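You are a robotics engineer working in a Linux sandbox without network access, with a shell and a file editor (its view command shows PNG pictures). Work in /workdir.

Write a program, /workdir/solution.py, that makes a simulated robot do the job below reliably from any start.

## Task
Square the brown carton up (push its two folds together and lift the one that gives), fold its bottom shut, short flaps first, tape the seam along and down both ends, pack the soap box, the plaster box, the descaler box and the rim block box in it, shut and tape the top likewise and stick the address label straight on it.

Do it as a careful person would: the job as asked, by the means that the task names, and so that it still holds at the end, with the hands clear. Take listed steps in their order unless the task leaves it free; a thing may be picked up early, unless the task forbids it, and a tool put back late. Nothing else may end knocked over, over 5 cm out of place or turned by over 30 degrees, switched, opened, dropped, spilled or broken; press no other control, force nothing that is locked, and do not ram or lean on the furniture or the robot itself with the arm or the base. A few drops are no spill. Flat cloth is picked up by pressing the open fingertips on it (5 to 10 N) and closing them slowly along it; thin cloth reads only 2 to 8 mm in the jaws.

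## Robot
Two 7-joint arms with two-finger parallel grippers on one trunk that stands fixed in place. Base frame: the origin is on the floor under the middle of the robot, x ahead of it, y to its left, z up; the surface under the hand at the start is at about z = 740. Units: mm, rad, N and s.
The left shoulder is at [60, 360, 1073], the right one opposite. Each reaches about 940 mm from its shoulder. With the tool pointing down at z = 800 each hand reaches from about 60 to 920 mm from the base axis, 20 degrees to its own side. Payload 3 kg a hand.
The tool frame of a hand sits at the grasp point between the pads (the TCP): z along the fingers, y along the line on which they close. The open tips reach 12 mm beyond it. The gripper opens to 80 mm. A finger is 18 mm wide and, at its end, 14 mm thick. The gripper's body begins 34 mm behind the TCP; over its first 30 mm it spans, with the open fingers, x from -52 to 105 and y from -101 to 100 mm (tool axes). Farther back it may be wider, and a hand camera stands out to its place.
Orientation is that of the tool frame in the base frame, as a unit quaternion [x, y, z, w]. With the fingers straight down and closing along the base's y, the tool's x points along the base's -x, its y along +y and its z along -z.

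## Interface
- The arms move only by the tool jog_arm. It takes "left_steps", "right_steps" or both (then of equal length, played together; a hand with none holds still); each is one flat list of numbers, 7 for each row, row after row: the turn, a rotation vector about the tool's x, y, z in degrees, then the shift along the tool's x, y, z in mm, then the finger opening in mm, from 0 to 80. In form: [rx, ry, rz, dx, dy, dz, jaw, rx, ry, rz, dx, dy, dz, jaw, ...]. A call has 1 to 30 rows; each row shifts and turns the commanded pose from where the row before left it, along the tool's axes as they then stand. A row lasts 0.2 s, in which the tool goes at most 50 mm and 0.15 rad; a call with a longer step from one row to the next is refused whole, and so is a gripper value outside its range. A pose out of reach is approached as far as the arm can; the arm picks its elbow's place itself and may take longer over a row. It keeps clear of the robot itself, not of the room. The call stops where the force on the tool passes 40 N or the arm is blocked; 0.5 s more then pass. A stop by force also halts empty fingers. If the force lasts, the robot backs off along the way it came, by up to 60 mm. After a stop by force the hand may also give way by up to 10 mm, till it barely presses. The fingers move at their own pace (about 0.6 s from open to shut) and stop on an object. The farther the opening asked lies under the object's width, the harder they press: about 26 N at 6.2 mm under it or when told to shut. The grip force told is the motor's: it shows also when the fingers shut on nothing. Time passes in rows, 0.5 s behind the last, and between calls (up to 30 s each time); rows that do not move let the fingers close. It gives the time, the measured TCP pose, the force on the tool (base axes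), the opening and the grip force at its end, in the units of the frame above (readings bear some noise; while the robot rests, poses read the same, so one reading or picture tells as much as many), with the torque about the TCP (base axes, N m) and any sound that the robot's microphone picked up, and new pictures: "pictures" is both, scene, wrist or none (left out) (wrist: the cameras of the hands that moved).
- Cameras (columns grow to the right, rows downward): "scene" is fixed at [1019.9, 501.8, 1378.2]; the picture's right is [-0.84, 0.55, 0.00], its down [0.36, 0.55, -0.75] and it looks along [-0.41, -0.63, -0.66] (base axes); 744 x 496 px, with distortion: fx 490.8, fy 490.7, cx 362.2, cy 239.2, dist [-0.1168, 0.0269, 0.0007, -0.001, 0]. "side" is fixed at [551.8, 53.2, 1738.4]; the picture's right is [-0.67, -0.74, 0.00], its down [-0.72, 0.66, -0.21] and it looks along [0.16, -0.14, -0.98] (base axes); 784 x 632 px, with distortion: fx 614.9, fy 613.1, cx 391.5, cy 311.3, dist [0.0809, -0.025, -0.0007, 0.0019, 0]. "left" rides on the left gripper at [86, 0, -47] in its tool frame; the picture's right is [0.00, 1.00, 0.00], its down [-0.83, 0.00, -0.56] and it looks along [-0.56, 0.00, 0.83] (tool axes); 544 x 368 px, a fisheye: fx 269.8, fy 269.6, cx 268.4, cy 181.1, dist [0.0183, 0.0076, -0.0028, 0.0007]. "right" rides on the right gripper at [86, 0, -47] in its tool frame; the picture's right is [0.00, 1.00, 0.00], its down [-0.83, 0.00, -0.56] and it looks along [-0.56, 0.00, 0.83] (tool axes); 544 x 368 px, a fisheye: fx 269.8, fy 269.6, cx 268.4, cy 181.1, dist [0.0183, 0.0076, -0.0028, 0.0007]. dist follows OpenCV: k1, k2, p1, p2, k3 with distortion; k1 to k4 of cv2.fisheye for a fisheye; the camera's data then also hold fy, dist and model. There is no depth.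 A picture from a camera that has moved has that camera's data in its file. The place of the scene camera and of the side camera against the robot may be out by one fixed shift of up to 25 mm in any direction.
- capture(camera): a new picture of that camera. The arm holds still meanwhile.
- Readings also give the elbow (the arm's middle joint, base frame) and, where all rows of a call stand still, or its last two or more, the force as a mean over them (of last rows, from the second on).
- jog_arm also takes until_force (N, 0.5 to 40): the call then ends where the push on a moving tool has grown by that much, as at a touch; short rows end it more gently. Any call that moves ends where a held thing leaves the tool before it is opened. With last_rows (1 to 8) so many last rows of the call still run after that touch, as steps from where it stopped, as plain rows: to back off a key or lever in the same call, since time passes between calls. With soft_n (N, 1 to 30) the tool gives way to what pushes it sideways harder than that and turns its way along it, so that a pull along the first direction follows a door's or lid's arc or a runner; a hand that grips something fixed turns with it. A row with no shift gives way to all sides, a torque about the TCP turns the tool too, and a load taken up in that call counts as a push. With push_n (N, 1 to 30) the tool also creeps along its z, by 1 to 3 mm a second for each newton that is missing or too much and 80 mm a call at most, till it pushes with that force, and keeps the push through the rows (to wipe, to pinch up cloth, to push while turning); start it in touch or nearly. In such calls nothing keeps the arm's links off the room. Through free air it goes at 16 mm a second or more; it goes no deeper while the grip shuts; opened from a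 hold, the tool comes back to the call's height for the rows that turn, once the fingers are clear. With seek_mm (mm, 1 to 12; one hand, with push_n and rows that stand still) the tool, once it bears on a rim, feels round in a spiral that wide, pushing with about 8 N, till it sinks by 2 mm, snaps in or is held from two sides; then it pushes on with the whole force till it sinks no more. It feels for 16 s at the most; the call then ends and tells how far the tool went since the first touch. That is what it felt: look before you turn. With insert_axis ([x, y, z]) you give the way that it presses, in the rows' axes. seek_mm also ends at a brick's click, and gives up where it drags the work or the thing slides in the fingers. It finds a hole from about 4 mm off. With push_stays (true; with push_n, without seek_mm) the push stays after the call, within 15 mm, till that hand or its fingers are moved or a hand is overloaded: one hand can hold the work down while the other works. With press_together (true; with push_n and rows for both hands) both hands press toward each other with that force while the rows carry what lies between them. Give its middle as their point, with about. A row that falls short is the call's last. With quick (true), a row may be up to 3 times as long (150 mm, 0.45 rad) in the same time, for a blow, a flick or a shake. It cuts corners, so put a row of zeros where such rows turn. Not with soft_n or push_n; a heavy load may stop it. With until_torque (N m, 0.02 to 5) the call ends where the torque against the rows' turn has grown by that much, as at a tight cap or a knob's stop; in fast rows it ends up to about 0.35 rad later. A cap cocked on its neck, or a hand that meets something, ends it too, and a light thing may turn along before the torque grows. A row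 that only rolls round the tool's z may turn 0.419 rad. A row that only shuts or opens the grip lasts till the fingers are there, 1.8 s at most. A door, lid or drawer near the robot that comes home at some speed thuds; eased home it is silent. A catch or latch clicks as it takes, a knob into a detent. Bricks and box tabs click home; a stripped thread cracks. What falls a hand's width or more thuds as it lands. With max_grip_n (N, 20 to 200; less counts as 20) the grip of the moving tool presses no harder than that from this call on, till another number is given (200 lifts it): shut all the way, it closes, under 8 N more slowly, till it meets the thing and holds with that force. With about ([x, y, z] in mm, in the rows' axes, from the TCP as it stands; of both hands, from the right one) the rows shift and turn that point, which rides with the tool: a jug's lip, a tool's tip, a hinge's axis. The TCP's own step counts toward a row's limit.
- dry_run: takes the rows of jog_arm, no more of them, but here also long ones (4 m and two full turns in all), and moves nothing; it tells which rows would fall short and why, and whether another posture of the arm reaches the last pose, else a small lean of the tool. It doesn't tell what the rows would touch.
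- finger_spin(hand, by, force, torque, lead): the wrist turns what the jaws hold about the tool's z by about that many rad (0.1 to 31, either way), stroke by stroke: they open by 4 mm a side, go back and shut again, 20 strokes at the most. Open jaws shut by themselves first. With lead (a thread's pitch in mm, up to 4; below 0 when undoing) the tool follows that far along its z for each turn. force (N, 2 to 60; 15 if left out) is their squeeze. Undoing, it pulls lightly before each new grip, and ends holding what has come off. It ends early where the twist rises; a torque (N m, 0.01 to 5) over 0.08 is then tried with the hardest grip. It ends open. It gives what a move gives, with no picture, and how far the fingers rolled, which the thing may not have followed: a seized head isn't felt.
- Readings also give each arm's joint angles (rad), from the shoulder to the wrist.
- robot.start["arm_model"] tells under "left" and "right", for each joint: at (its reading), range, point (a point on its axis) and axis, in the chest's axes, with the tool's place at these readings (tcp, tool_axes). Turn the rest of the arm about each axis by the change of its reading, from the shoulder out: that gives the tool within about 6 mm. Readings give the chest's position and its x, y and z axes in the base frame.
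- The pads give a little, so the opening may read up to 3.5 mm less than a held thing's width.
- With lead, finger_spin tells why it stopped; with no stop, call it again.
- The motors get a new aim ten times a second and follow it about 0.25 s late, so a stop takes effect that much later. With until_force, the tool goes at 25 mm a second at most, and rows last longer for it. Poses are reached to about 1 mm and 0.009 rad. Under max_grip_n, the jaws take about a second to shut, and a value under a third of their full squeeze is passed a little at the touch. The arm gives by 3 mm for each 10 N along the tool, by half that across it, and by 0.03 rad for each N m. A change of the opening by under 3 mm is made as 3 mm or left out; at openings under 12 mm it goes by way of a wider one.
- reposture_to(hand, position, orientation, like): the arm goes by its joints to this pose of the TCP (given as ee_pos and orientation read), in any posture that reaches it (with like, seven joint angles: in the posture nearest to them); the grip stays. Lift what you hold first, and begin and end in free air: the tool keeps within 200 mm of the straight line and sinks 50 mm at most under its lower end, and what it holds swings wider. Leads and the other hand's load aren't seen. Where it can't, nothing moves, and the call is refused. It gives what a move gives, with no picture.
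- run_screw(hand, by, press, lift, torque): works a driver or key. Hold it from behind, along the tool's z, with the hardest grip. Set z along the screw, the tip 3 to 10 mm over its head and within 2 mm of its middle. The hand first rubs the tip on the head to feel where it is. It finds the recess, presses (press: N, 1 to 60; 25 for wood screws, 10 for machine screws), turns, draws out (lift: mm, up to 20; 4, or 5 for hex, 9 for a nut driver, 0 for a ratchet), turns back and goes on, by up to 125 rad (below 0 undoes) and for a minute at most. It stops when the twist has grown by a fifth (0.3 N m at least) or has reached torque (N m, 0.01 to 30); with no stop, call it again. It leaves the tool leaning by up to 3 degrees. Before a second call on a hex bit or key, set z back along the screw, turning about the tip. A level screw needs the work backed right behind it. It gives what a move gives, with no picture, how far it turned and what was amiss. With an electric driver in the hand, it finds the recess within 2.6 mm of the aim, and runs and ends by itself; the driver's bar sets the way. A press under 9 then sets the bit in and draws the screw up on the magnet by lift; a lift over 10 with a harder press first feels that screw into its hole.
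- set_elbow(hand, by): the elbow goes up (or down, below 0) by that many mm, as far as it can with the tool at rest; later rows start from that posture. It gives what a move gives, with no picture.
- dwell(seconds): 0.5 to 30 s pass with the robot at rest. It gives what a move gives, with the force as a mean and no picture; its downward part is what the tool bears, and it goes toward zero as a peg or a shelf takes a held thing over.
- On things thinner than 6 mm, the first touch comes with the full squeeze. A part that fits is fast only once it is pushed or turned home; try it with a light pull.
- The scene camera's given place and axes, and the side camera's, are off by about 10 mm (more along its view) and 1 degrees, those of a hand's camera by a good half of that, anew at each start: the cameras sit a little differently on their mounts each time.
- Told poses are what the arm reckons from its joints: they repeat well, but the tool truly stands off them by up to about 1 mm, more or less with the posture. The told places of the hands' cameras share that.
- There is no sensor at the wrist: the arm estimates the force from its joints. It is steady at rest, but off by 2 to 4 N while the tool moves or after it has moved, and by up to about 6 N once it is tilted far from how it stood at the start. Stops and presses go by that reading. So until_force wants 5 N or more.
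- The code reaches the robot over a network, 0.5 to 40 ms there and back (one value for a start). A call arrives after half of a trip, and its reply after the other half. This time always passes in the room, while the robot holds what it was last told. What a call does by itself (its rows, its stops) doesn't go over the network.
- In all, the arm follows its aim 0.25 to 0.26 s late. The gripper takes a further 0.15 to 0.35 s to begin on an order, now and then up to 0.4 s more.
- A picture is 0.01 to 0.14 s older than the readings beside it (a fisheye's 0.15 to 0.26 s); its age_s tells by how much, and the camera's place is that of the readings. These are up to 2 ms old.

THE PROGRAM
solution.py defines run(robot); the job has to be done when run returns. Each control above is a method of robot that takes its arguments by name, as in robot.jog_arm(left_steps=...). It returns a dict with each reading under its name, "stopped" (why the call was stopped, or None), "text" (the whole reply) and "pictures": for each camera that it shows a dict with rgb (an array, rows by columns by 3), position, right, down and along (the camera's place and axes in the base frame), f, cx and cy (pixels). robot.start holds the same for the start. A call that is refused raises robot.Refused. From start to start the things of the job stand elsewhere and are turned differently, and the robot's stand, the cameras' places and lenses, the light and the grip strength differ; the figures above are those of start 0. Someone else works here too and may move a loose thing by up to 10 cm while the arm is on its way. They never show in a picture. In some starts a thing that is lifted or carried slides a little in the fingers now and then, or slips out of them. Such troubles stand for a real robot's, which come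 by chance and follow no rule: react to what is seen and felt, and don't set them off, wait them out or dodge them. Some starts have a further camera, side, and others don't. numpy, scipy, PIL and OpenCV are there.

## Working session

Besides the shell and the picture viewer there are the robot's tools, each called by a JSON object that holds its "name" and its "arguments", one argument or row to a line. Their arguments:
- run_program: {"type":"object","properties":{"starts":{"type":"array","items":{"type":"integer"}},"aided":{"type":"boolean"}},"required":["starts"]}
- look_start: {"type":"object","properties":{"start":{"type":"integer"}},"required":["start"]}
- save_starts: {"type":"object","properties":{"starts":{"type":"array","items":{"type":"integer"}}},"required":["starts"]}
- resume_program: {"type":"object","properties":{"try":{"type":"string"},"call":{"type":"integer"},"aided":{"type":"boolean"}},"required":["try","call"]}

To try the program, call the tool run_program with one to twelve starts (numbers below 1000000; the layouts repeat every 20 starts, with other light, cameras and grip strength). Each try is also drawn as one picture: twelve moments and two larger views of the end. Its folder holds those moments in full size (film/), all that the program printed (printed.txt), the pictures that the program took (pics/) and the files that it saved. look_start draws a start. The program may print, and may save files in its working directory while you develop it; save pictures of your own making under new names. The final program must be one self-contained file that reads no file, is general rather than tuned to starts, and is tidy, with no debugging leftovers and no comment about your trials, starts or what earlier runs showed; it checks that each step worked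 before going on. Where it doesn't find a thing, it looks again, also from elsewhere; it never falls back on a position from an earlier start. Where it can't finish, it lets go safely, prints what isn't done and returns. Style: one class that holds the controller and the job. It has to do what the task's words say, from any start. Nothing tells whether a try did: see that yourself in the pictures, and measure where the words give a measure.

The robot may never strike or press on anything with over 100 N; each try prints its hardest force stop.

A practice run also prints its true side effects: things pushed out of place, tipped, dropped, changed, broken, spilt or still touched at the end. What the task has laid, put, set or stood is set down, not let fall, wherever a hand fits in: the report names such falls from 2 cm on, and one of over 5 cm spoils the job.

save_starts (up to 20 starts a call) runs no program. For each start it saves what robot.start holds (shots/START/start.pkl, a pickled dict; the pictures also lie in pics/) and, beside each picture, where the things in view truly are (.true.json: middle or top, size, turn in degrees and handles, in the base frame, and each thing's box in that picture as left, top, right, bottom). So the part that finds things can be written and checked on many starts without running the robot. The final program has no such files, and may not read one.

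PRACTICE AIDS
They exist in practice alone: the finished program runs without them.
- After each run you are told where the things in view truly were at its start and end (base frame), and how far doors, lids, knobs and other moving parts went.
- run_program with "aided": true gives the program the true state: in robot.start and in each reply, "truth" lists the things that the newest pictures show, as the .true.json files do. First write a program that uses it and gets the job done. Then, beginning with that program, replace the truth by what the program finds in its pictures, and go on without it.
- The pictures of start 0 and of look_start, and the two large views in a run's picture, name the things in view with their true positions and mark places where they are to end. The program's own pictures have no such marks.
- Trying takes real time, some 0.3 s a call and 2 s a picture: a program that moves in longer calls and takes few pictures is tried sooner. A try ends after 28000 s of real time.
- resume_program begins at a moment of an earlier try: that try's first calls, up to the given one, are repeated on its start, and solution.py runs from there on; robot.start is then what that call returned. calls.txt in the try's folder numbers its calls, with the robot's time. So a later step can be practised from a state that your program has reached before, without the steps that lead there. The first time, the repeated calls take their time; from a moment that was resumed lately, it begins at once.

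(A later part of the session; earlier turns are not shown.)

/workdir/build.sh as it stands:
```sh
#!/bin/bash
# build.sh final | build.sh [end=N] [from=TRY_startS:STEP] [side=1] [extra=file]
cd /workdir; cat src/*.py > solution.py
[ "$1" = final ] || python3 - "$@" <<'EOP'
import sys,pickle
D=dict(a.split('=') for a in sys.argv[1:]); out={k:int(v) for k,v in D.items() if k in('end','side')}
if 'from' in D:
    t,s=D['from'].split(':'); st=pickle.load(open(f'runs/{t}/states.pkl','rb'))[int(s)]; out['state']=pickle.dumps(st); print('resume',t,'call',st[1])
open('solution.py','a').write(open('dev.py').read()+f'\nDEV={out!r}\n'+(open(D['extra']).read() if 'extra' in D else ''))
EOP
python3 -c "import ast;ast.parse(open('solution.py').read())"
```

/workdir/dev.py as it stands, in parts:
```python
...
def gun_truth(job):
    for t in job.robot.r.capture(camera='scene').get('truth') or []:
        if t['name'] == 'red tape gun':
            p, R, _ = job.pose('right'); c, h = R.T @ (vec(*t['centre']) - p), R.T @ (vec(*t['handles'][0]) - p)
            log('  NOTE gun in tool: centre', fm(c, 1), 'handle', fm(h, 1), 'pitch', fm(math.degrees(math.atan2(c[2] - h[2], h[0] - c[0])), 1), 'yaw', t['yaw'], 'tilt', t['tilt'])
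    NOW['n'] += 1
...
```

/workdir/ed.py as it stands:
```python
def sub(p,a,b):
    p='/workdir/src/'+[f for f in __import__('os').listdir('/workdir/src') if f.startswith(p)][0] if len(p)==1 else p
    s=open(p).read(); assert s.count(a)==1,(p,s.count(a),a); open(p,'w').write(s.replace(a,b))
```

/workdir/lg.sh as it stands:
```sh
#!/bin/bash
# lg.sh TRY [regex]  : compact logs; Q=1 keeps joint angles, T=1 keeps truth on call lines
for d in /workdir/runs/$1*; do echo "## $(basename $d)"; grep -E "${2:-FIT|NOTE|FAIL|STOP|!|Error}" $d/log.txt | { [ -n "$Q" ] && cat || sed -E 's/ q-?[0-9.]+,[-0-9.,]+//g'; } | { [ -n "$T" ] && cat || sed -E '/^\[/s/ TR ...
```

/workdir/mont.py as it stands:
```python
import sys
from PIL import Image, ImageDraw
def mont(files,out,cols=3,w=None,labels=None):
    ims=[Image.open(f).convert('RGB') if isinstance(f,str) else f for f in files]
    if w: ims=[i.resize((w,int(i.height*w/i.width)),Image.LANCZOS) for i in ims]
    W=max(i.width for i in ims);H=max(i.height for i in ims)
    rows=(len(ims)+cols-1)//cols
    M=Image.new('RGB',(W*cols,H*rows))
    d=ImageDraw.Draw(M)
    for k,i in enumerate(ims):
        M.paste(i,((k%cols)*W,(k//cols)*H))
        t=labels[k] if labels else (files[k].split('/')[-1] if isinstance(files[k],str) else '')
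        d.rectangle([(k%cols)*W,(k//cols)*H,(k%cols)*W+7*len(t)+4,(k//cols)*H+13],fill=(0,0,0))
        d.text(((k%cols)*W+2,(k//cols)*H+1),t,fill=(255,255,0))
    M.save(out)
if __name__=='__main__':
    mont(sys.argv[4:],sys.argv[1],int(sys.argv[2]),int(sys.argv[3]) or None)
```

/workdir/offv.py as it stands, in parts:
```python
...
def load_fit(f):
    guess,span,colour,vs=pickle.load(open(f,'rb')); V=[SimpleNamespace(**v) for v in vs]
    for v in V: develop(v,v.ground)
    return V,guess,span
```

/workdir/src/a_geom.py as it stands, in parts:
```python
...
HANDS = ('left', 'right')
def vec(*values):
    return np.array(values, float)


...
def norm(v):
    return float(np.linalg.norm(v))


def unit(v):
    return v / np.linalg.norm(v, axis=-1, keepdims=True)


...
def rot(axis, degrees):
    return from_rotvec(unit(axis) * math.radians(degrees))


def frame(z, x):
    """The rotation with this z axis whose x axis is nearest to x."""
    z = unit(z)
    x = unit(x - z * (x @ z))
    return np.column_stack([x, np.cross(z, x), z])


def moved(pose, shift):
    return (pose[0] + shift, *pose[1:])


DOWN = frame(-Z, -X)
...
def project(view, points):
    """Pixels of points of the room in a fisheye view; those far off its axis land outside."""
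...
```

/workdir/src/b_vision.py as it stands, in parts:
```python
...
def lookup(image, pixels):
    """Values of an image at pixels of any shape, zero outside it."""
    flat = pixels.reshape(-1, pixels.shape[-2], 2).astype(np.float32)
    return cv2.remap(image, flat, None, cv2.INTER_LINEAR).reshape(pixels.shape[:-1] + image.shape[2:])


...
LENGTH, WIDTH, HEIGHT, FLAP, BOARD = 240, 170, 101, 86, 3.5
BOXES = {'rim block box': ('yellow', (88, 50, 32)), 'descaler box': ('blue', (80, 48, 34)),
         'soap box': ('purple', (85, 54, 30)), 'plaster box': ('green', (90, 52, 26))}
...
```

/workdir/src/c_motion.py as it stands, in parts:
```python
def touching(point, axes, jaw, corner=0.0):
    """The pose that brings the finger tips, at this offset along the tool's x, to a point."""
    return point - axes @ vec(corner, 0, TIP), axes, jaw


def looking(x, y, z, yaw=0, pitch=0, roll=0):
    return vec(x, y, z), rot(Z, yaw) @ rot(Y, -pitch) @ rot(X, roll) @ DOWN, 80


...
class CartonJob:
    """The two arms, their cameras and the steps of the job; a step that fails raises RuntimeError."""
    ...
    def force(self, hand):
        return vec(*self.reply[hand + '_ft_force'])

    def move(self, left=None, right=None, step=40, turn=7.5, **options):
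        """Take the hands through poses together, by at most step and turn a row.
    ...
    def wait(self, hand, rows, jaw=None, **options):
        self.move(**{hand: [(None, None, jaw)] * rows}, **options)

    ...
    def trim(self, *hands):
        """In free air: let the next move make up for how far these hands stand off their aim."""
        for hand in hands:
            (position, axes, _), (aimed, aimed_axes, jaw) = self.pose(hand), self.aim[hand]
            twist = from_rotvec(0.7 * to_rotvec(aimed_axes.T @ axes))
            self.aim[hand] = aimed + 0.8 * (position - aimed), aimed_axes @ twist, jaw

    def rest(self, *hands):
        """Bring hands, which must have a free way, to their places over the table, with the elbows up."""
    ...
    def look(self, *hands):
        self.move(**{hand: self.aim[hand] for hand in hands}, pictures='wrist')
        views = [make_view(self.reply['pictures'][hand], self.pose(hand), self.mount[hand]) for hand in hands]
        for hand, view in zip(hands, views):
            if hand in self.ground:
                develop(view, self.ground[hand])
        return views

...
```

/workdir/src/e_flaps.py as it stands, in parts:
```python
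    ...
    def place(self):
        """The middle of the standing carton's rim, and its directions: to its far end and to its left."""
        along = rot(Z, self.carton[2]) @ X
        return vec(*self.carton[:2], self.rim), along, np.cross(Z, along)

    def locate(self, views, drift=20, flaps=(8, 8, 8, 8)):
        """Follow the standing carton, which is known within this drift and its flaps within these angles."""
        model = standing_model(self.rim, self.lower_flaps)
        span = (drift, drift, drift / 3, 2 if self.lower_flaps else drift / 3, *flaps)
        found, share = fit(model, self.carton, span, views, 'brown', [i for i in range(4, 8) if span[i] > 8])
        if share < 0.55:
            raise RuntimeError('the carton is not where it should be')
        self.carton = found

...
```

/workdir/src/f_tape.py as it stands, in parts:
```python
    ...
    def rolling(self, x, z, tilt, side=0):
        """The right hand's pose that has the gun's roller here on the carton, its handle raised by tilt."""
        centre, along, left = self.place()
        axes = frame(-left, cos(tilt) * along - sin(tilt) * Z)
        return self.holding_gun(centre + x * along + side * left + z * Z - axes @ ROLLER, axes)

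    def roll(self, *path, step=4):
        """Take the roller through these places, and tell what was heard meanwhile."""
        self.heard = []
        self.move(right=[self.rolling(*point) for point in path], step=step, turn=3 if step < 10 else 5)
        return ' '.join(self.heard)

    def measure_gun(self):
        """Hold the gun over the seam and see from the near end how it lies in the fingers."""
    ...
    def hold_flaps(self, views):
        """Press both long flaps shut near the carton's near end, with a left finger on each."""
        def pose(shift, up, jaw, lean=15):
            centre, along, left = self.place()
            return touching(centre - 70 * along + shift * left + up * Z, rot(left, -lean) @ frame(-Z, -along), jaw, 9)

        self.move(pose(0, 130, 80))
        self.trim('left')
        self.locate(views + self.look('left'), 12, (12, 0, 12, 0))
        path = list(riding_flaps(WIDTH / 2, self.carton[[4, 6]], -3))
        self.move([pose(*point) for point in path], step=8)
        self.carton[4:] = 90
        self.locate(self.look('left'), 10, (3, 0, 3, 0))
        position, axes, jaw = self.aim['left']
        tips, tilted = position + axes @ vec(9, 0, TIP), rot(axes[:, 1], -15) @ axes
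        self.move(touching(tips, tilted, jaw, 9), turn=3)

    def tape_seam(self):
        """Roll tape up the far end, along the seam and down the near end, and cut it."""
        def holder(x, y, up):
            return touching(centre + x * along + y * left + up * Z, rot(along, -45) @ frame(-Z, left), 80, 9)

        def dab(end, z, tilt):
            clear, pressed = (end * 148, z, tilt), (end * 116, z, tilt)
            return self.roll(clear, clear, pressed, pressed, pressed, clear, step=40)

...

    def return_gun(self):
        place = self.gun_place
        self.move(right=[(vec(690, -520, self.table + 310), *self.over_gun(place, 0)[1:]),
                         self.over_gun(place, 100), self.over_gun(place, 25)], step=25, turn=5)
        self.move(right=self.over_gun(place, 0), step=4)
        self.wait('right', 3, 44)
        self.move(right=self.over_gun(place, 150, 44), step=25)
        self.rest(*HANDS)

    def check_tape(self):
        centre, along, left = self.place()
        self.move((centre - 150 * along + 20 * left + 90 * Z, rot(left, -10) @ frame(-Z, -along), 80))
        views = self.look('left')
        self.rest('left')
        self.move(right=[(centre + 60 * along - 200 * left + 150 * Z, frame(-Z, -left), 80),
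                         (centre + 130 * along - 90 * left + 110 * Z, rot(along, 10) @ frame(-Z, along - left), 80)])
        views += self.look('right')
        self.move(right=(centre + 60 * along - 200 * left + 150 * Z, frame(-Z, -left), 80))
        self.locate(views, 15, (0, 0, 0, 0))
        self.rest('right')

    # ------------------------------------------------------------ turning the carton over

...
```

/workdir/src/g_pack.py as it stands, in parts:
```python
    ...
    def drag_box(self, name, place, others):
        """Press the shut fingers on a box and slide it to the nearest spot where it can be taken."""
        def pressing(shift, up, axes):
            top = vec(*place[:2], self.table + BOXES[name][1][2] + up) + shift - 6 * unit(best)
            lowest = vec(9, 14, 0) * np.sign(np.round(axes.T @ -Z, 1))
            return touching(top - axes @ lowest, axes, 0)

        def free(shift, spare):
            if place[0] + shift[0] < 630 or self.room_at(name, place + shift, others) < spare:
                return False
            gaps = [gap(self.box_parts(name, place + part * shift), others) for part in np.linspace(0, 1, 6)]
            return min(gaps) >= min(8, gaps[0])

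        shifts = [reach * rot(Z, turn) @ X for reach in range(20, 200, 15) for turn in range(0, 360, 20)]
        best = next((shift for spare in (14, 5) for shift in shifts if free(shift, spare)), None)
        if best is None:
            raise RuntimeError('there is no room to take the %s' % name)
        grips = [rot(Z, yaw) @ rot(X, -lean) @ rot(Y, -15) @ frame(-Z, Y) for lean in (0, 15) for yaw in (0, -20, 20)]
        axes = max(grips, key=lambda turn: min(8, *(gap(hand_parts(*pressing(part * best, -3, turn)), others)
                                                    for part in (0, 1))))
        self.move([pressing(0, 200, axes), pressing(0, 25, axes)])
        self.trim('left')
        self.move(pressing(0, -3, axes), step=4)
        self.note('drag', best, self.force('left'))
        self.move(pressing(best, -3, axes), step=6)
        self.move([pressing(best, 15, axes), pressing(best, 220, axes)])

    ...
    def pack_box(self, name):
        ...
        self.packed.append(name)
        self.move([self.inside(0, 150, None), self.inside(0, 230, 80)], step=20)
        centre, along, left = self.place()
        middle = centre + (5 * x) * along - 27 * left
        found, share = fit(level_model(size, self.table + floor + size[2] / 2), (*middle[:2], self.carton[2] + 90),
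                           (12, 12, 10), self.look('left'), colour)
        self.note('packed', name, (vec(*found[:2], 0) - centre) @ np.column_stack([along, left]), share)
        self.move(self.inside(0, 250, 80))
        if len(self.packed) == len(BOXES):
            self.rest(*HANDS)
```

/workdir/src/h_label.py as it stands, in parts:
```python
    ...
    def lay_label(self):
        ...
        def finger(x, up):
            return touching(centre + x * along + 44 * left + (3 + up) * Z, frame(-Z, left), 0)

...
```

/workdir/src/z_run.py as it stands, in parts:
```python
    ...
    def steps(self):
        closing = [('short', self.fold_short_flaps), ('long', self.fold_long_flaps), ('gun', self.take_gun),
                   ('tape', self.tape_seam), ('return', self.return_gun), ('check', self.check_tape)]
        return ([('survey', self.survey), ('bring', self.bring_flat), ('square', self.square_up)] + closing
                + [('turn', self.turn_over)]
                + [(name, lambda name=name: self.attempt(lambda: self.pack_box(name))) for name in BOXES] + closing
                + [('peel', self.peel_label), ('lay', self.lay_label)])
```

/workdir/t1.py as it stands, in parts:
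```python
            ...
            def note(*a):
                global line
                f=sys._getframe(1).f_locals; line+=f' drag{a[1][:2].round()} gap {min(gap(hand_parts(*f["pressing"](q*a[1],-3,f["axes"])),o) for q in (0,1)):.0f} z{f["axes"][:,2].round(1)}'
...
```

```bash
cd /workdir && python3 - <<'E'
from PIL import Image
a=Image.open('runs/072_start7/pics/422_scene.png').crop((170,170,370,320)).resize((800,600),Image.BICUBIC)
import glob
f=sorted(glob.glob('runs/072_start7/film/*'));print(f)
b=Image.open([x for x in f if 'scene' in x or True][9]);print(b.size); b=b.crop((130,150,370,330)).resize((800,600),Image.BICUBIC)
W=Image.new('RGB',(1600,600));W.paste(a,(0,0));W.paste(b,(800,0));W.resize((1280,480)).save('v/a.png')
E
```

```text
['runs/072_start7/film/00_352s.png', 'runs/072_start7/film/01_393s.png', 'runs/072_start7/film/02_415s.png', 'runs/072_start7/film/03_460s.png', 'runs/072_start7/film/04_513s.png', 'runs/072_start7/film/05_540s.png', 'runs/072_start7/film/06_603s.png', 'runs/072_start7/film/07_635s.png', 'runs/072_start7/film/08_653s.png', 'runs/072_start7/film/09_726s.png', 'runs/072_start7/film/10_744s.png', 'runs/072_start7/film/11_744s.png']
(640, 400)
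```

View /workdir/v/a.png

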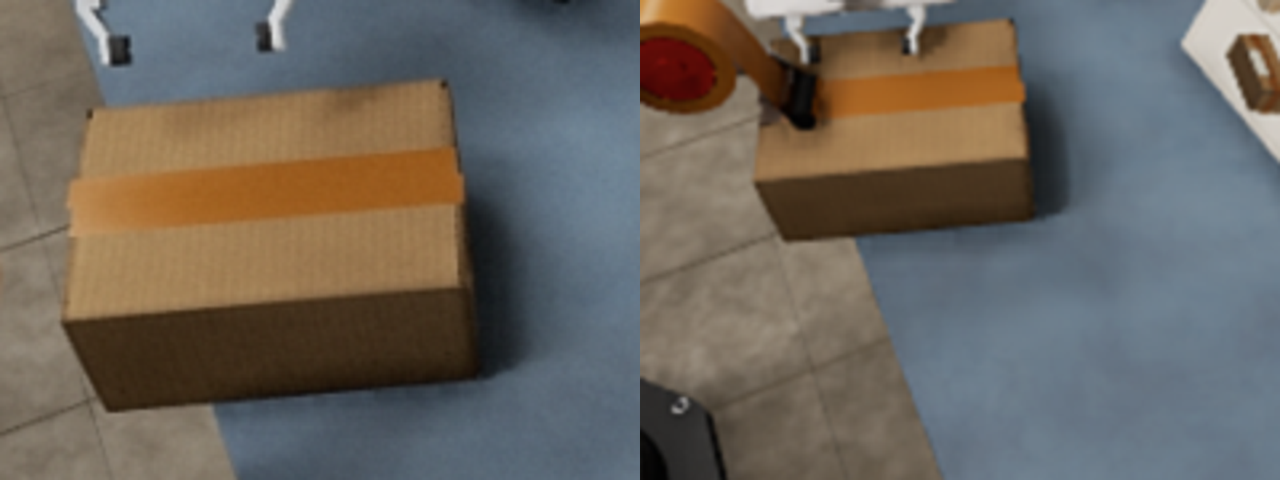

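```bash
cd /workdir
./lg.sh 073 "FIT" | cut -c1-150; ./lg.sh 069 "FIT[123]" | cut -c1-150; python3 mont.py v/m.png 2 640 runs/073_start7/fit001_0.png runs/073_start7/fit003_0.png
```

```text
## 073_start7
  FIT1 measure_gun:943 red or orange 2.2,-0.1,-0.6,-0.1,1.2,-0.9 q0.76 red tape gun=793,-191,1086/-12 
  FIT2 locate:793 638.3,-132.7,-19.6,91.7,42.5,88,41.9,88 q0.82 TR fB90 lB90 fT43 kT43 lT88 rT88 fw=665,-51,792/-19/90 c=638,-133.5
  FIT3 locate:793 637.7,-133.8,-20,92.4,88.9,90,89.3,90 q0.56 TR fB90 lB90 rB90 fT90 kT90 lT90 rT90 fw=664,-51,792/-19/90 c=637.5,-133.5
## 069_start7
  FIT1 measure_gun:913 red or orange 2.1,-0.2,-1.2,0,1.4,-0.5 q0.76 
  FIT2 locate:763 691.5,-185.9,-22.9,87.9,42.9,88,38.2,88 q0.67 TR 
  FIT3 locate:763 690,-188.6,-21.8,87.6,89.7,90,90.1,90 q0.67 TR 
```

View /workdir/v/m.png

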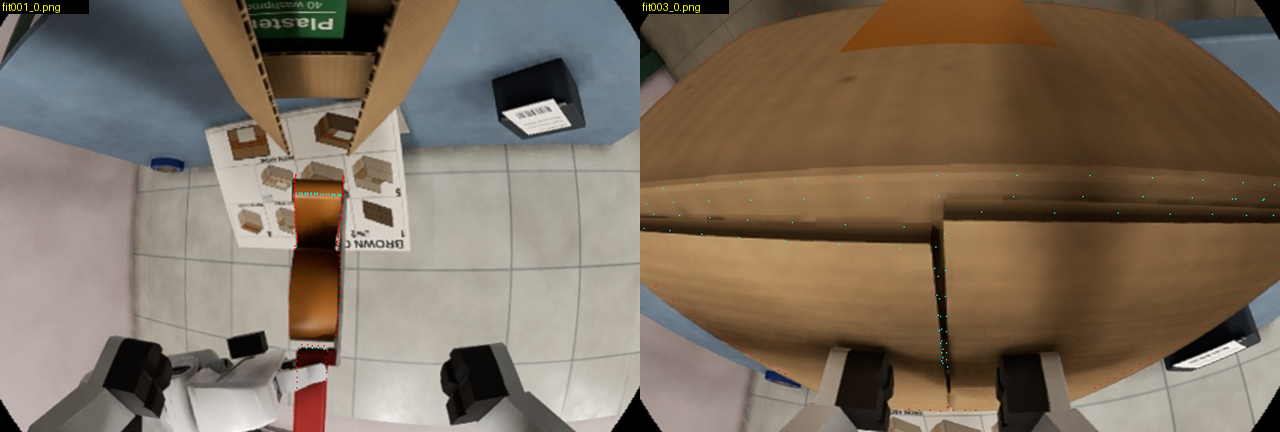

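```bash
cd /workdir && python3 - <<'E'
from ed import sub
s=open('src/f_tape.py').read()
i=s.index("    def tape_seam(self):"); j=s.index("    def return_gun(self):")
s=s[:i]+'''    def dab(self, end, z, tilt):
        """Press the roller on an end wall, briskly as the gun gives way, until tape is heard to come off."""
        clear = (150 * end, z, tilt)
        self.roll(clear, step=10)
        for depth in (8, 14, 20):
            pressed = (end * (130 - depth) - 5, z, tilt)
            if 'rip' in self.roll(clear, pressed, pressed, pressed, clear, step=45):
                break

    def feel_top(self, x, tilt):
        """Let the roller down on the seam, and allow for how far the gun has crept out of the fingers."""
        self.roll((150, 45, 90), (x, 45, tilt), step=10)
        idle = self.force('right')[2]
        self.move(right=self.rolling(x, 0, tilt), step=2, until_force=8)
        self.wait('right', 2)
        pressing = self.force('right')[2] - idle
        creep = self.pose('right')[0][2] + pressing / 2.5 - self.rolling(x, BOARD + 12, tilt)[0][2]
        self.note('creep', creep, pressing)
        offset, turn = self.gun_hold
        self.gun_hold = offset + creep * turn[:, 0], turn

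    def tape_seam(self):
        """Lay tape up the far end, along the seam and down the near end, and cut it."""
        def holder(x, y, up):
            return touching(centre + x * along + y * left + up * Z, rot(along, -45) @ frame(-Z, left), 80, 9)

        self.hold_flaps(self.measure_gun())
        centre, along, left = self.place()
        self.roll((160, 60, 90), (160, -43, 100), step=25)
        self.trim('right')
        for z in (-43, -18):
            self.dab(1, z, 98)
        self.feel_top(107, 80)
        self.roll((107, 9, 80), (-5, 8, 80), step=6)

        # The flaps are held by tape now, so the left hand makes way and only keeps the carton still.
        self.move(moved(self.aim['left'], 25 * Z), step=5)
        self.move([moved(self.aim['left'], 35 * Z - 40 * along + 30 * left),
                   (centre - 120 * along + 170 * left + 90 * Z, rot(along, -30) @ frame(-Z, left - along), 80),
                   holder(-30, 80, 45), holder(-30, 48, 15)])
        self.trim('left')
        self.move(holder(-30, 48, -3), step=3)
        self.roll((-112, 6, 44), step=6)
        self.roll((-122, 30, 40), (-162, 25, 32), (-162, -12, 25), step=10)
        for z in (-12, -40):
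            self.dab(-1, z, 25)
        self.roll((-126, -40, 25))
        for tilt in (35, 45, 55):
            if 'snap' in self.roll((-126, -40, tilt)):
                break
        self.roll((-160, -40, 50), (-190, -20, 55), step=8)
        self.roll((-170, 100, 70, -60), (-120, 110, 80, -200), step=25)
        self.move(moved(self.aim['left'], 80 * Z))
        gun_truth(self)

'''+s[j:]
s=s.replace('''    def check_tape(self):
''','''    def bare_length(self, views):
        """How much of the tape's way, along the seam and down both ends, has the hue of the card beside it."""
        centre, along, left = self.place()
        ways = [(end * along, centre + end * (LENGTH / 2 + BOARD) * along - np.outer(range(12, 48, 2), Z))
                for end in (1, -1)] + [(Z, centre + BOARD * Z + np.outer(range(-108, 109, 2), along))]
        across = np.outer((-14, -10, -6, 6, 10, 14, -52, -46, -40, 40, 46, 52), left)
        bare = 0
        for normal, points in ways:
            contrast = np.zeros(len(points))
            for view in views:
                pixels = project(view, points[:, None] + across)
                hues = lookup(view.colours, pixels)[..., :2]
                change = np.linalg.norm(np.median(hues[:, :6], axis=1) - np.median(hues[:, 6:], axis=1), axis=1)
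                shown = lookup(view.free, pixels).all(axis=1) & ((view.origin - points) @ normal > 0)
                contrast = np.maximum(contrast, shown * change)
            self.note('contrast', 100 * contrast[::1 if len(points) < 30 else 8])
            bare += 2 * int((contrast < 0.07).sum())
        return bare

    def check_tape(self):
''').replace("""        self.locate(views, 15, (0, 0, 0, 0))
        self.rest('right')
""","""        self.locate(views, 15, (0, 0, 0, 0))
        self.rest('right')
        self.note('bare', self.bare_length(views))
""").replace("self.locate(self.look('left'), 10, (3, 0, 3, 0))","self.locate(self.look('left'), 8, (3, 0, 3, 0), 0.35)")
open('src/f_tape.py','w').write(s)
sub('e',"flaps=(8, 8, 8, 8)):","flaps=(8, 8, 8, 8), least=0.55):")
sub('e',"if share < 0.55:","if share < least:")
sub('g',"""        if len(self.packed) == len(BOXES):
            self.rest(*HANDS)
""",'''
    def push_out(self):
        """Slide the packed carton out to where the tape gun reaches its near end."""
        def pushing(x, z):
            return touching(vec(*centre[:2], self.table + z) + (x - LENGTH / 2 - BOARD) * along - 10 * left,
                            frame(along - 0.6 * Z, -Z), 80, -9)

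        centre, along, left = self.place()
        way = (690 - centre[0]) / along[0]
        self.rest('right')
        self.move([(vec(470, 60, self.table + 270), DOWN), pushing(-60, 200), pushing(-25, 50)])
        self.move(pushing(way, 50), step=5)
        self.move([pushing(way - 30, 50), pushing(way - 70, 230)], step=20)
        self.carton[:2] += way * along[:2]
        self.rest('left')
''')
sub('z',"for name in BOXES] + closing","for name in BOXES]\n                + [('push', self.push_out)] + closing")
E
cat > t2.py <<'E'
from offv import *
exec(''.join(open(f).read() for f in sorted(glob.glob('/workdir/src/*.py'))))
j=CartonJob.__new__(CartonJob); j.table=740.; j.rim=740+86+101-.5; j.note=lambda *a:print(a[0],np.round(a[1]).astype(int))
for f in sys.argv[1:]:
    V,g,sp=load_fit(f); j.lower_flaps=0; j.carton=g; j.locate(V,15,(0,0,0,0)); print(f,j.bare_length(V))
E
grep -l "== 8 check" runs/06[5-9]*/log.txt; grep -A12 "== 8 check" runs/06[5-9]*/log.txt | grep FIT | cut -c1-70; python3 t2.py runs/069_start7/fit004.pkl; grep -n "def \|^[A-Z]" kin.py | head -20
```

```text
runs/066_start7/log.txt
runs/069_start7/log.txt
runs/066_start7/log.txt-  FIT7 locate:763 brown 691.7,-187.7,-21.9,87.
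runs/069_start7/log.txt-  FIT4 locate:763 brown 691.6,-187.6,-21.3,87.
contrast [14 13 13 14 16 15 15 14 13 13 13 12 14 14 16 17 15 14]
contrast [87 87 86 87 87 86 85 85 84 86 87 87 87 86 87 87 87 87]
contrast [52 50 47 46 46 44 42 41 38 36 34 32 30 29]
runs/069_start7/fit004.pkl 0
1:SHOULDER = {'left': V(60, 360, 1073), 'right': V(60, -360, 1073)}
3:    def __init__(s, m, chest=V(0, 0, 1073)):
9:    def fk(s, q):
17:    def ik(s, p, R, q, it=60, rest=None, gain=0.1, margin=0.03):
33:    def margin(s, q): return float(np.min(np.minimum(q - s.lo, s.hi - q)))
```

```bash
cd /workdir && python3 t2.py runs/066_start7/fit007.pkl; ./build.sh from=072_start7:14
```

```text
contrast [2 1 0 1 1 2 1 1 1 1 2 2 1 2 2 2 1 1]
contrast [84 83 83 82 82 81 81 81 82 82 80 76 62 38 15  4  1  0]
contrast [58 57 56 54 54 54 54 54 52 51 50 48 47 45]
runs/066_start7/fit007.pkl 42
resume 072_start7 call 277
```

{"name": "resume_program", "arguments": {
  "try": "072_start7",
  "call": 277,
  "aided": true
}}

```text
start 7: the program ran to its end; ended at 797 s after 109 calls; force stops 0; side effects: supplies label is still touched; picture: runs/074_start7/film.png
truly, at the start (base frame, mm): brown carton middle [737.0, -208.0, 742.0], turned -106.0 degrees; soap box middle [791.0, 51.0, 755.0], turned -98.0 degrees; brown carton inside top [694.0, -196.0, 828.0], turned -106.0 degrees; plaster box middle [790.0, 188.0, 753.0], turned -75.0 degrees; descaler box middle [669.0, 31.0, 757.0], turned -85.0 degrees; rim block box middle [675.0, 164.0, 756.0], turned -102.0 degrees; address label middle [912.0, 109.0, 815.0], turned -54.0 degrees; brown carton back bottom flap middle [599.0, -345.0, 752.0], turned to 0.0 degrees (shut 90.0, open 0.0); brown carton right bottom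 flap middle [593.0, -380.0, 745.0], turned to -0.0 degrees (shut 90.0, open 0.0); brown carton back wall middle [690.0, -372.0, 752.0], turned to 178.0 degrees (shut 90.0, open 0.0); brown carton right wall middle [680.0, -405.0, 745.0], turned to 2.0 degrees (shut 90.0, open 0.0); brown carton front bottom flap middle [647.0, -182.0, 742.0], turned to 0.0 degrees (shut 90.0, open 0.0); brown carton left bottom flap middle [661.0, -150.0, 749.0], turned to 0.0 degrees (shut 90.0, open 0.0); brown carton back top flap middle [780.0, -398.0, 752.0], turned to 0.0 degrees (shut 90.0, open 0.0); brown carton right top flap middle [766.0, -430.0, 745.0], turned to -0.0 degrees (shut 90.0, open 0.0); brown carton left wall middle [747.0, -175.0, 749.0], turned to 2.0 degrees (shut 90.0, open 0.0)
truly, at the end (base frame, mm): brown carton middle [723.0, -74.0, 792.0], turned -22.0 degrees; soap box middle [683.0, -181.0, 792.0], turned -111.0 degrees; plaster box middle [683.0, -179.0, 820.0], turned -111.0 degrees; descaler box middle [683.0, -181.0, 760.0], turned -111.0 degrees; address label middle [925.0, 121.0, 866.0], turned -54.0 degrees; label feeder middle [933.0, 124.0, 777.0], turned -54.0 degrees; brown carton front top flap middle [707.0, -114.0, 843.0], turned to 90.3 degrees (shut 90.0, open 0.0); brown carton back top flap middle [680.0, -197.0, 843.0], turned to 90.2 degrees (shut 90.0, open 0.0); brown carton right top flap middle [766.0, -185.0, 839.0], turned to 90.0 degrees (shut 90.0, open 0.0); brown carton back wall middle [664.0, -237.0, 792.0], turned to 91.8 degrees (shut 90.0, open 0.0); brown carton front bottom flap middle [707.0, -114.0, 742.0], turned to 90.0 degrees (shut 90.0, open 0.0); brown carton right wall middle [807.0, -200.0, 792.0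], turned to 88.2 degrees (shut 90.0, open 0.0); brown carton right bottom flap middle [766.0, -185.0, 745.0], turned to 89.7 degrees (shut 90.0, open 0.0); brown carton left top flap middle [621.0, -125.0, 839.0], turned to 90.0 degrees (shut 90.0, open 0.0); brown carton left bottom flap middle [621.0, -125.0, 745.0], turned to 89.7 degrees (shut 90.0, open 0.0); red tape gun middle [795.0, -583.0, 769.0], turned 10.0 degrees
truly, parts that move: brown carton back bottom flap turns from 90 (shut) to 0 (open) degrees: 0 at the start, 0 to 90.1 on the way, 90 at the end; brown carton right bottom flap turns from 90 (shut) to 0 (open) degrees: -0 at the start, -0 to 89.9 on the way, 89.7 at the end; brown carton back wall turns from 90 (shut) to 0 (open) degrees: 178 at the start, 91.8 to 178 on the way, 91.8 at the end; brown carton right wall turns from 90 (shut) to 0 (open) degrees: 2 at the start, 2 to 88.2 on the way, 88.2 at the end; brown carton front bottom flap turns from 90 (shut) to 0 (open) degrees: 0 at the start, 0 to 90.2 on the way, 90 at the end; brown carton left bottom flap turns from 90 (shut) to 0 (open) degrees: 0 at the start, 0 to 89.9 on the way, 89.7 at the end; brown carton back top flap turns from 90 (shut) to 0 (open) degrees: 0 at the start, -0.8 to 90.3 on the way, 90.2 at the end; brown carton right top flap turns from 90 (shut) to 0 (open) degrees: -0 at the start, -0 to 131 on the way, 90 at the end
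```

```bash
cd /workdir && ./lg.sh 074 "FIT.*(locate|_label|measure)|NOTE|FAIL|STOP|!|Error|^== [0-9]|push_out" | sed -E 's/ [fklr]B(89|9[01])//g' | cut -c1-150
```

```text
## 074_start7
== 14 push
[279] 552s push_out:1255 |l 482,-89,787 F-1,3,2 w80
[280] 556s push_out:1256 |l 555,-114,788 F-3,2,1 w80
[281] 559s push_out:1257 |l 489,-92,968 F-3,3,2 w80
== 15 short
  FIT1 locate:793 688.1,-152.3,-21.1,92,-2,-0.5,-2.1,0.2 q0.83 TR fT-1 kT1 rT1 fw=717,-71,792/-21/90 c=688.5,-153
  FIT2 locate:793 688.5,-152,-20.6,91.9,-2.6,1.7,-3.1,0.1 q0.90 TR fT-1 kT1 rT1 fw=717,-71,792/-21/90 c=688.5,-153
  FIT3 locate:793 688.5,-152.5,-21.1,92.3,-0.1,63.2,-3.4,68.3 q0.89 TR fT-1 lT70 rT67 fw=717,-71,792/-21/90 c=688.5,-153
== 16 long
  FIT4 locate:793 687.8,-151.2,-21.3,92.2,-1.1,65.3,-0.6,71.2 q0.80 TR fT-1 lT70 rT67 fw=717,-71,792/-21/90 c=688.5,-153
  FIT5 locate:793 689.9,-151.3,-22.3,93,2.3,91,-1.6,91 q0.83 TR fT-1 kT-1 lT92 rT92 fw=720,-72,792/-22/90 c=691,-154
  FIT6 locate:793 688.7,-154.5,-21.7,91.1,-1.4,85.3,41.6,89.4 q0.91 TR fT43 kT1 lT89 rT87 fw=721,-71,792/-23/90 c=690.5,-152.5
== 17 gun
  NOTE gun in tool: centre -42.3,17,9.1 handle 47.5,-0.7,-17.8 pitch 16.6 yaw 10 tilt 1
== 18 tape
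  FIT10 measure_gun:943 red or orange -4.1,-0.3,-0.7,-0.4,1.2,-0.4 q0.77 red tape gun=842,-215,1087/-14 
  NOTE gun in tool: centre -42.6,17.5,7.9 handle 47.3,0.6,-17.3 pitch 15.7 yaw -14 tilt 91
  FIT11 locate:793 689.7,-153.2,-22.2,90.8,42.9,88,41.8,88 q0.77 TR fT43 kT44 lT88 rT88 fw=720,-72,792/-22/90 c=690,-153.5
  FIT12 locate:793 691,-152.1,-21.6,91.8,89.3,90,88.4,90 q0.61 TR fT90 kT90 lT90 rT90 fw=719,-72,792/-22/90 c=689.5,-153.5
[338] 688s roll:929 |r 887,-227,976 F1,-2,-2 w22 ! heard: rip
[340] 690s roll:929 |r 887,-226,1000 F2,-2,-2 w22 ! heard: rip
[342] 698s feel_top:981 STOP:stopped in row 17 (right hand): the force on the tool changed by as much as was asked; the commanded pose now  |r 793,-19
  NOTE creep 4.1 4.6
[344] 704s roll:929 |r 689,-149,1046 F3,-2,13 w22 ! heard: rip, rip, rip
[348] 718s roll:929 |r 528,-85,1012 F1,-5,1 w24 ! heard: rip, rip, rip, rip
[352] 726s roll:929 |r 408,-38,940 F0,-3,-2 w23 ! heard: snap, rip
[354] 729s roll:929 |r 409,-38,913 F2,-4,-1 w23 ! heard: rip
[357] 736s roll:929 |r 475,-64,959 F-1,-1,-3 w23 ! heard: snap
  NOTE gun in tool: centre -46,17.6,8.8 handle 45,0.8,-16.9 pitch 15.8 yaw -22 tilt 90
== 19 return
== 20 check
  FIT13 locate:793 693.3,-153.3,-21.6,91.4,89.3,90,88.4,90 q0.84 TR fT90 kT90 lT90 rT90 fw=723,-74,792/-22/90 c=693.5,-155.5
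  NOTE contrast 14.6,12.5,14.1,12.5,12.6,12.5,13,11.6,12.1,12.6,12,11.8,11.5,11.9,11.9,12.9,13.2,14.8
  NOTE contrast 82.7,80.9,82.7,84,84.4,83.4,83.4,82.8,80.5,80.8,80.4,80.9,81.4,80.7,79.7,79.4,80.5,80.2
  NOTE contrast 0.4,1.5,46.8,46.7,44,41.4,39.1,37.4,35.5,33.4,31.7,29.6,27.2,26.3
  NOTE bare 24
== 21 peel
  FIT15 peel_label:1274 white 912.7,109.3,36.1 q0.92 address label=912,109,815/-54 
[385] 797s peel_label:1278 |l 901,102,908 F-2,3,1 w0 ! left hand out of reach, approached as far as the arm can: row 20 (row 20: the arm is stretched;
FAILED a pose was out of reach
```

```bash
cd /workdir
python3 - <<'E'
from ed import sub
sub('f',"""        self.roll((-112, 6, 44), step=6)
        self.roll((-122, 30, 40), (-162, 25, 32), (-162, -12, 25), step=10)
""","""        self.roll((-60, 4, 62), (-112, -2, 46), (-124, 0, 44), step=6)
        self.roll((-135, 25, 40), (-162, 25, 32), (-162, -12, 25), step=10)
""")
sub('h',"""pose(35, 80, 0), pose(60, 130, 0)], step=5)
        self.move(pose(-60, 170, 0), step=15)""","""pose(28, 78, 0), pose(22, 115, 0)], step=5)
        self.move(pose(-60, 170, 0), step=15)""")
E
./build.sh from=074_start7:18
```

```text
resume 074_start7 call 325
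```

{"name": "resume_program", "arguments": {
  "try": "074_start7",
  "call": 325,
  "aided": true
}}

```text
start 7: the program ran to its end; ended at 834 s after 73 calls; force stops 0; side effects: none; picture: runs/075_start7/film.png
truly, at the start (base frame, mm): brown carton middle [737.0, -208.0, 742.0], turned -106.0 degrees; soap box middle [791.0, 51.0, 755.0], turned -98.0 degrees; brown carton inside top [694.0, -196.0, 828.0], turned -106.0 degrees; plaster box middle [790.0, 188.0, 753.0], turned -75.0 degrees; descaler box middle [669.0, 31.0, 757.0], turned -85.0 degrees; rim block box middle [675.0, 164.0, 756.0], turned -102.0 degrees; address label middle [912.0, 109.0, 815.0], turned -54.0 degrees; brown carton back bottom flap middle [599.0, -345.0, 752.0], turned to 0.0 degrees (shut 90.0, open 0.0); brown carton right bottom flap middle [593.0, -380.0, 745.0], turned to -0.0 degrees (shut 90.0, open 0.0); brown carton back wall middle [690.0, -372.0, 752.0], turned to 178.0 degrees (shut 90.0, open 0.0); brown carton right wall middle [680.0, -405.0, 745.0], turned to 2.0 degrees (shut 90.0, open 0.0); brown carton front bottom flap middle [647.0, -182.0, 742.0], turned to 0.0 degrees (shut 90.0, open 0.0); brown carton left bottom flap middle [661.0, -150.0, 749.0], turned to 0.0 degrees (shut 90.0, open 0.0); brown carton back top flap middle [780.0, -398.0, 752.0], turned to 0.0 degrees (shut 90.0, open 0.0); brown carton right top flap middle [766.0, -430.0, 745.0], turned to -0.0 degrees (shut 90.0, open 0.0); brown carton left wall middle [747.0, -175.0, 749.0], turned to 2.0 degrees (shut 90.0, open 0.0)
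truly, at the end (base frame, mm): brown carton middle [716.0, -71.0, 792.0], turned -21.0 degrees; address label middle [700.0, -107.0, 845.0], turned -111.0 degrees; brown carton front top flap middle [700.0, -111.0, 843.0], turned to 90.2 degrees (shut 90.0, open 0.0); brown carton right top flap middle [760.0, -182.0, 839.0], turned to 90.0 degrees (shut 90.0, open 0.0); brown carton back top flap middle [674.0, -194.0, 843.0], turned to 90.2 degrees (shut 90.0, open 0.0); brown carton left top flap middle [614.0, -123.0, 839.0], turned to 90.0 degrees (shut 90.0, open 0.0); brown carton front bottom flap middle [700.0, -111.0, 742.0], turned to 90.0 degrees (shut 90.0, open 0.0); brown carton right wall middle [801.0, -197.0, 792.0], turned to 88.2 degrees (shut 90.0, open 0.0); brown carton back wall middle [658.0, -234.0, 792.0], turned to 91.8 degrees (shut 90.0, open 0.0); brown carton right bottom flap middle [760.0, -182.0, 745.0], turned to 89.7 degrees (shut 90.0, open 0.0); brown carton left wall middle [573.0, -109.0, 792.0], turned to 88.2 degrees (shut 90.0, open 0.0); brown carton left bottom flap middle [614.0, -123.0, 745.0], turned to 89.7 degrees (shut 90.0, open 0.0); label feeder middle [933.0, 124.0, 777.0], turned -54.0 degrees; red tape gun middle [795.0, -584.0, 769.0], turned 10.0 degrees; carton leaflet middle [1073.0, -317.0, 873.0], turned -86.0 degrees
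truly, parts that move: brown carton back bottom flap turns from 90 (shut) to 0 (open) degrees: 0 at the start, 0 to 90.1 on the way, 90 at the end; brown carton right bottom flap turns from 90 (shut) to 0 (open) degrees: -0 at the start, -0 to 89.9 on the way, 89.7 at the end; brown carton back wall turns from 90 (shut) to 0 (open) degrees: 178 at the start, 91.8 to 178 on the way, 91.8 at the end; brown carton right wall turns from 90 (shut) to 0 (open) degrees: 2 at the start, 2 to 88.2 on the way, 88.2 at the end; brown carton front bottom flap turns from 90 (shut) to 0 (open) degrees: 0 at the start, 0 to 90.1 on the way, 90 at the end; brown carton left bottom flap turns from 90 (shut) to 0 (open) degrees: 0 at the start, 0 to 89.9 on the way, 89.7 at the end; brown carton back top flap turns from 90 (shut) to 0 (open) degrees: 0 at the start, -1.5 to 90.3 on the way, 90.2 at the end; brown carton right top flap turns from 90 (shut) to 0 (open) degrees: -0 at the start, -0 to 129.9 on the way, 90 at the end
```

```bash
cd /workdir && ./lg.sh 075 "FIT.*(_label)|NOTE|FAIL|STOP|!|Error|^== [0-9]|roll" | sed -E 's/ [fklr]B(89|9[01])//g' | cut -c1-150
```

```text
## 075_start7
== 18 tape
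[326] 667s roll:929 |r 778,-256,1134 F1,-4,-2 w22
[327] 669s roll:929 |r 821,-204,1127 F2,-2,-2 w22
  NOTE gun in tool: centre -41.9,18.2,8.6 handle 47.8,1,-18 pitch 16.5 yaw -14 tilt 91
[336] 686s roll:929 |r 895,-235,972 F0,-2,-3 w22
[337] 687s roll:929 |r 882,-231,975 F2,-3,-2 w22
[338] 689s roll:929 |r 881,-230,975 F-0,-3,-1 w22 ! heard: rip, snap, rip
[339] 690s roll:929 |r 881,-230,1001 F0,-4,-2 w22
[340] 692s roll:929 |r 882,-230,1000 F-0,-3,-2 w22 ! heard: snap, rip
[341] 695s roll:929 |r 789,-193,1073 F2,-3,-3 w22
[342] 699s feel_top:981 STOP:stopped in row 17 (right hand): the force on the tool changed by as much as was asked; the commanded pose now  |r 787,-19
  NOTE creep 5.4 4.3
[344] 705s roll:929 |r 686,-150,1047 F4,-2,11 w22 ! heard: rip, rip, rip
[348] 719s roll:929 |r 528,-86,1014 F2,-3,6 w24 ! heard: rip, rip, rip, rip
[349] 722s roll:929 |r 471,-62,999 F2,-3,2 w24 ! heard: rip, rip
[350] 727s roll:929 |r 394,-30,941 F1,-3,-3 w22
[351] 728s roll:929 |r 405,-35,942 F0,-4,-3 w22
[352] 730s roll:929 |r 405,-36,941 F1,-3,-3 w23 ! heard: rip
[353] 731s roll:929 |r 405,-35,913 F1,-3,-2 w23
[354] 732s roll:929 |r 406,-36,913 F2,-2,-2 w23
[355] 734s roll:929 |r 404,-35,913 F1,-4,-3 w24 ! heard: snap, rip
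[356] 736s roll:929 |r 427,-44,913 F0,-2,-3 w24
[357] 738s roll:929 |r 447,-53,938 F-1,-2,-3 w24
[358] 740s roll:929 |r 472,-63,960 F0,-3,-2 w24
[359] 742s roll:929 |r 498,-74,976 F1,-4,-3 w24
[360] 745s roll:929 |r 439,-50,997 F1,-4,-2 w24
[361] 750s roll:929 |r 502,-293,1142 F0,-2,-2 w22 ! heard: snap
  NOTE gun in tool: centre -46.8,16.8,8.5 handle 43.1,0.7,-17.1 pitch 15.9 yaw -23 tilt 90
== 19 return
== 20 check
  NOTE contrast 12.6,13.3,11.5,12,13.3,13.2,12.6,12.6,12.2,13.2,13.2,13.2,13.9,11.4,11.4,11.9,11.1,12.2
  NOTE contrast 85.6,80.3,32.8,2.5,0.5,0.6,1,0.6,0.9,0.8,0.5,0.4,0.4,0.9,11.6,45.2,73.4,80.5
  NOTE contrast 53,49.3,47.5,46.7,45.7,43.9,41.9,39.6,37.9,36.1,33.9,31.7,29.2,27.2
  NOTE bare 22
== 21 peel
  FIT6 peel_label:1274 white 912.8,109.5,36 q0.81 address label=912,109,815/-54 
== 22 lay
  FIT7 lay_label:1300 white 699,-106.6,-21.3 q0.91 address label=700,-107,845/-111 
[397] 834s lay_label:1304 |l 713,-114,894 F0,-0,2 w0 ! left hand out of reach, approached as far as the arm can: row 6 (row 6: the arm is stretched; s
FAILED a pose was out of reach
```

```bash
cd /workdir
python3 - <<'E'
from ed import sub
s=open('src/f_tape.py').read()
i=s.index("    def dab(self"); j=s.index("    def feel_top(")
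s=s[:i]+'''    def dab(self, end, heights, tilt):
        """Press the roller on an end wall at these heights, briskly because the gun slowly gives way."""
        heard = ''
        for z in heights:
            clear = (150 * end, z, tilt)
            for depth in (117, 111):
                heard += self.roll(clear, clear, *[(end * depth, z, tilt)] * 3, clear, step=45)
                if 'rip' in heard:
                    break
            if end < 0 and z < -30 and 'snap' in heard:
                return

'''+s[j:]
open('src/f_tape.py','w').write(s)
sub('f',"""        self.roll((160, 60, 90), (160, -43, 100), step=25)
        self.trim('right')
        for z in (-43, -18):
            self.dab(1, z, 98)
""","""        self.roll((160, 60, 90), (160, -46, 100), step=25)
        self.trim('right')
        self.roll((150, -46, 98), step=10)
        self.dab(1, (-46, -37, -26, -8), 98)
""")
sub('f',"""(-162, -12, 25), step=10)
        for z in (-12, -40):
            self.dab(-1, z, 25)
        self.roll((-126, -40, 25))
""","""(-162, -8, 25), step=10)
        self.dab(-1, (-8, -20, -29, -37, -45), 25)
        self.roll((-150, -40, 25), (-126, -40, 25))
""")
sub('c',"def looking(",'''def pressing(point, axes):
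    """The pose that brings the lowest edge of the shut fingers to a point."""
    return touching(point - axes @ (vec(9, 14, 0) * np.sign(np.round(-axes[2], 1))), axes, 0)


def looking(''')
sub('g',"""        def pressing(shift, up, axes):
            top = vec(*place[:2], self.table + BOXES[name][1][2] + up) + shift - 6 * unit(best)
            lowest = vec(9, 14, 0) * np.sign(np.round(axes.T @ -Z, 1))
            return touching(top - axes @ lowest, axes, 0)
""","""        def on_top(shift, up, axes):
            return pressing(vec(*place[:2], self.table + BOXES[name][1][2] + up) + shift - 6 * unit(best), axes)
""")
s=open('src/g_pack.py').read()
s=s.replace("pressing(part * best","on_top(part * best").replace("pressing(0,","on_top(0,").replace("pressing(best,","on_top(best,")
open('src/g_pack.py','w').write(s)
sub('h',"return touching(centre + x * along + 44 * left + (3 + up) * Z, frame(-Z, left), 0)","return pressing(centre + x * along + 44 * left + (3 + up) * Z, rot(left, -25) @ frame(-Z, left))")
s=open('src/e_flaps.py').read().replace("pressing(","bending(");open('src/e_flaps.py','w').write(s)
E
./build.sh from=074_start7:18
```

```text
resume 074_start7 call 325
```

{"name": "resume_program", "arguments": {
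  "try": "074_start7",
  "call": 325,
  "aided": true
}}

```text
start 7: the program ran to its end; ended at 857 s after 86 calls; force stops 0; side effects: none; picture: runs/076_start7/film.png
truly, at the start (base frame, mm): brown carton middle [737.0, -208.0, 742.0], turned -106.0 degrees; soap box middle [791.0, 51.0, 755.0], turned -98.0 degrees; brown carton inside top [694.0, -196.0, 828.0], turned -106.0 degrees; plaster box middle [790.0, 188.0, 753.0], turned -75.0 degrees; descaler box middle [669.0, 31.0, 757.0], turned -85.0 degrees; rim block box middle [675.0, 164.0, 756.0], turned -102.0 degrees; address label middle [912.0, 109.0, 815.0], turned -54.0 degrees; brown carton back bottom flap middle [599.0, -345.0, 752.0], turned to 0.0 degrees (shut 90.0, open 0.0); brown carton right bottom flap middle [593.0, -380.0, 745.0], turned to -0.0 degrees (shut 90.0, open 0.0); brown carton back wall middle [690.0, -372.0, 752.0], turned to 178.0 degrees (shut 90.0, open 0.0); brown carton right wall middle [680.0, -405.0, 745.0], turned to 2.0 degrees (shut 90.0, open 0.0); brown carton front bottom flap middle [647.0, -182.0, 742.0], turned to 0.0 degrees (shut 90.0, open 0.0); brown carton left bottom flap middle [661.0, -150.0, 749.0], turned to 0.0 degrees (shut 90.0, open 0.0); brown carton back top flap middle [780.0, -398.0, 752.0], turned to 0.0 degrees (shut 90.0, open 0.0); brown carton right top flap middle [766.0, -430.0, 745.0], turned to -0.0 degrees (shut 90.0, open 0.0); brown carton left wall middle [747.0, -175.0, 749.0], turned to 2.0 degrees (shut 90.0, open 0.0)
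truly, at the end (base frame, mm): brown carton middle [720.0, -72.0, 792.0], turned -21.0 degrees; plaster box middle [681.0, -178.0, 820.0], turned -111.0 degrees; rim block box middle [763.0, -212.0, 763.0], turned -112.0 degrees; address label middle [705.0, -110.0, 845.0], turned -111.0 degrees; brown carton left top flap middle [618.0, -124.0, 839.0], turned to 90.0 degrees (shut 90.0, open 0.0); brown carton front top flap middle [705.0, -112.0, 843.0], turned to 90.2 degrees (shut 90.0, open 0.0); brown carton back top flap middle [678.0, -195.0, 843.0], turned to 90.2 degrees (shut 90.0, open 0.0); brown carton back wall middle [662.0, -236.0, 792.0], turned to 91.8 degrees (shut 90.0, open 0.0); brown carton left wall middle [578.0, -110.0, 792.0], turned to 88.2 degrees (shut 90.0, open 0.0); brown carton right top flap middle [764.0, -183.0, 839.0], turned to 90.0 degrees (shut 90.0, open 0.0); red tape gun middle [795.0, -583.0, 769.0], turned 11.0 degrees; brown carton right wall middle [805.0, -197.0, 792.0], turned to 88.2 degrees (shut 90.0, open 0.0); brown carton right bottom flap middle [764.0, -183.0, 745.0], turned to 89.7 degrees (shut 90.0, open 0.0); label feeder middle [933.0, 124.0, 777.0], turned -54.0 degrees
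truly, parts that move: brown carton back bottom flap turns from 90 (shut) to 0 (open) degrees: 0 at the start, 0 to 90 on the way, 90 at the end; brown carton right bottom flap turns from 90 (shut) to 0 (open) degrees: -0 at the start, -0 to 89.7 on the way, 89.7 at the end; brown carton back wall turns from 90 (shut) to 0 (open) degrees: 178 at the start, 91.8 to 178 on the way, 91.8 at the end; brown carton right wall turns from 90 (shut) to 0 (open) degrees: 2 at the start, 2 to 88.2 on the way, 88.2 at the end; brown carton front bottom flap turns from 90 (shut) to 0 (open) degrees: 0 at the start, 0 to 90 on the way, 90 at the end; brown carton left bottom flap turns from 90 (shut) to 0 (open) degrees: 0 at the start, 0 to 89.7 on the way, 89.7 at the end; brown carton back top flap turns from 90 (shut) to 0 (open) degrees: 0 at the start, 0 to 90.3 on the way, 90.2 at the end; brown carton right top flap turns from 90 (shut) to 0 (open) degrees: -0 at the start, -0 to 90 on the way, 90 at the end
```

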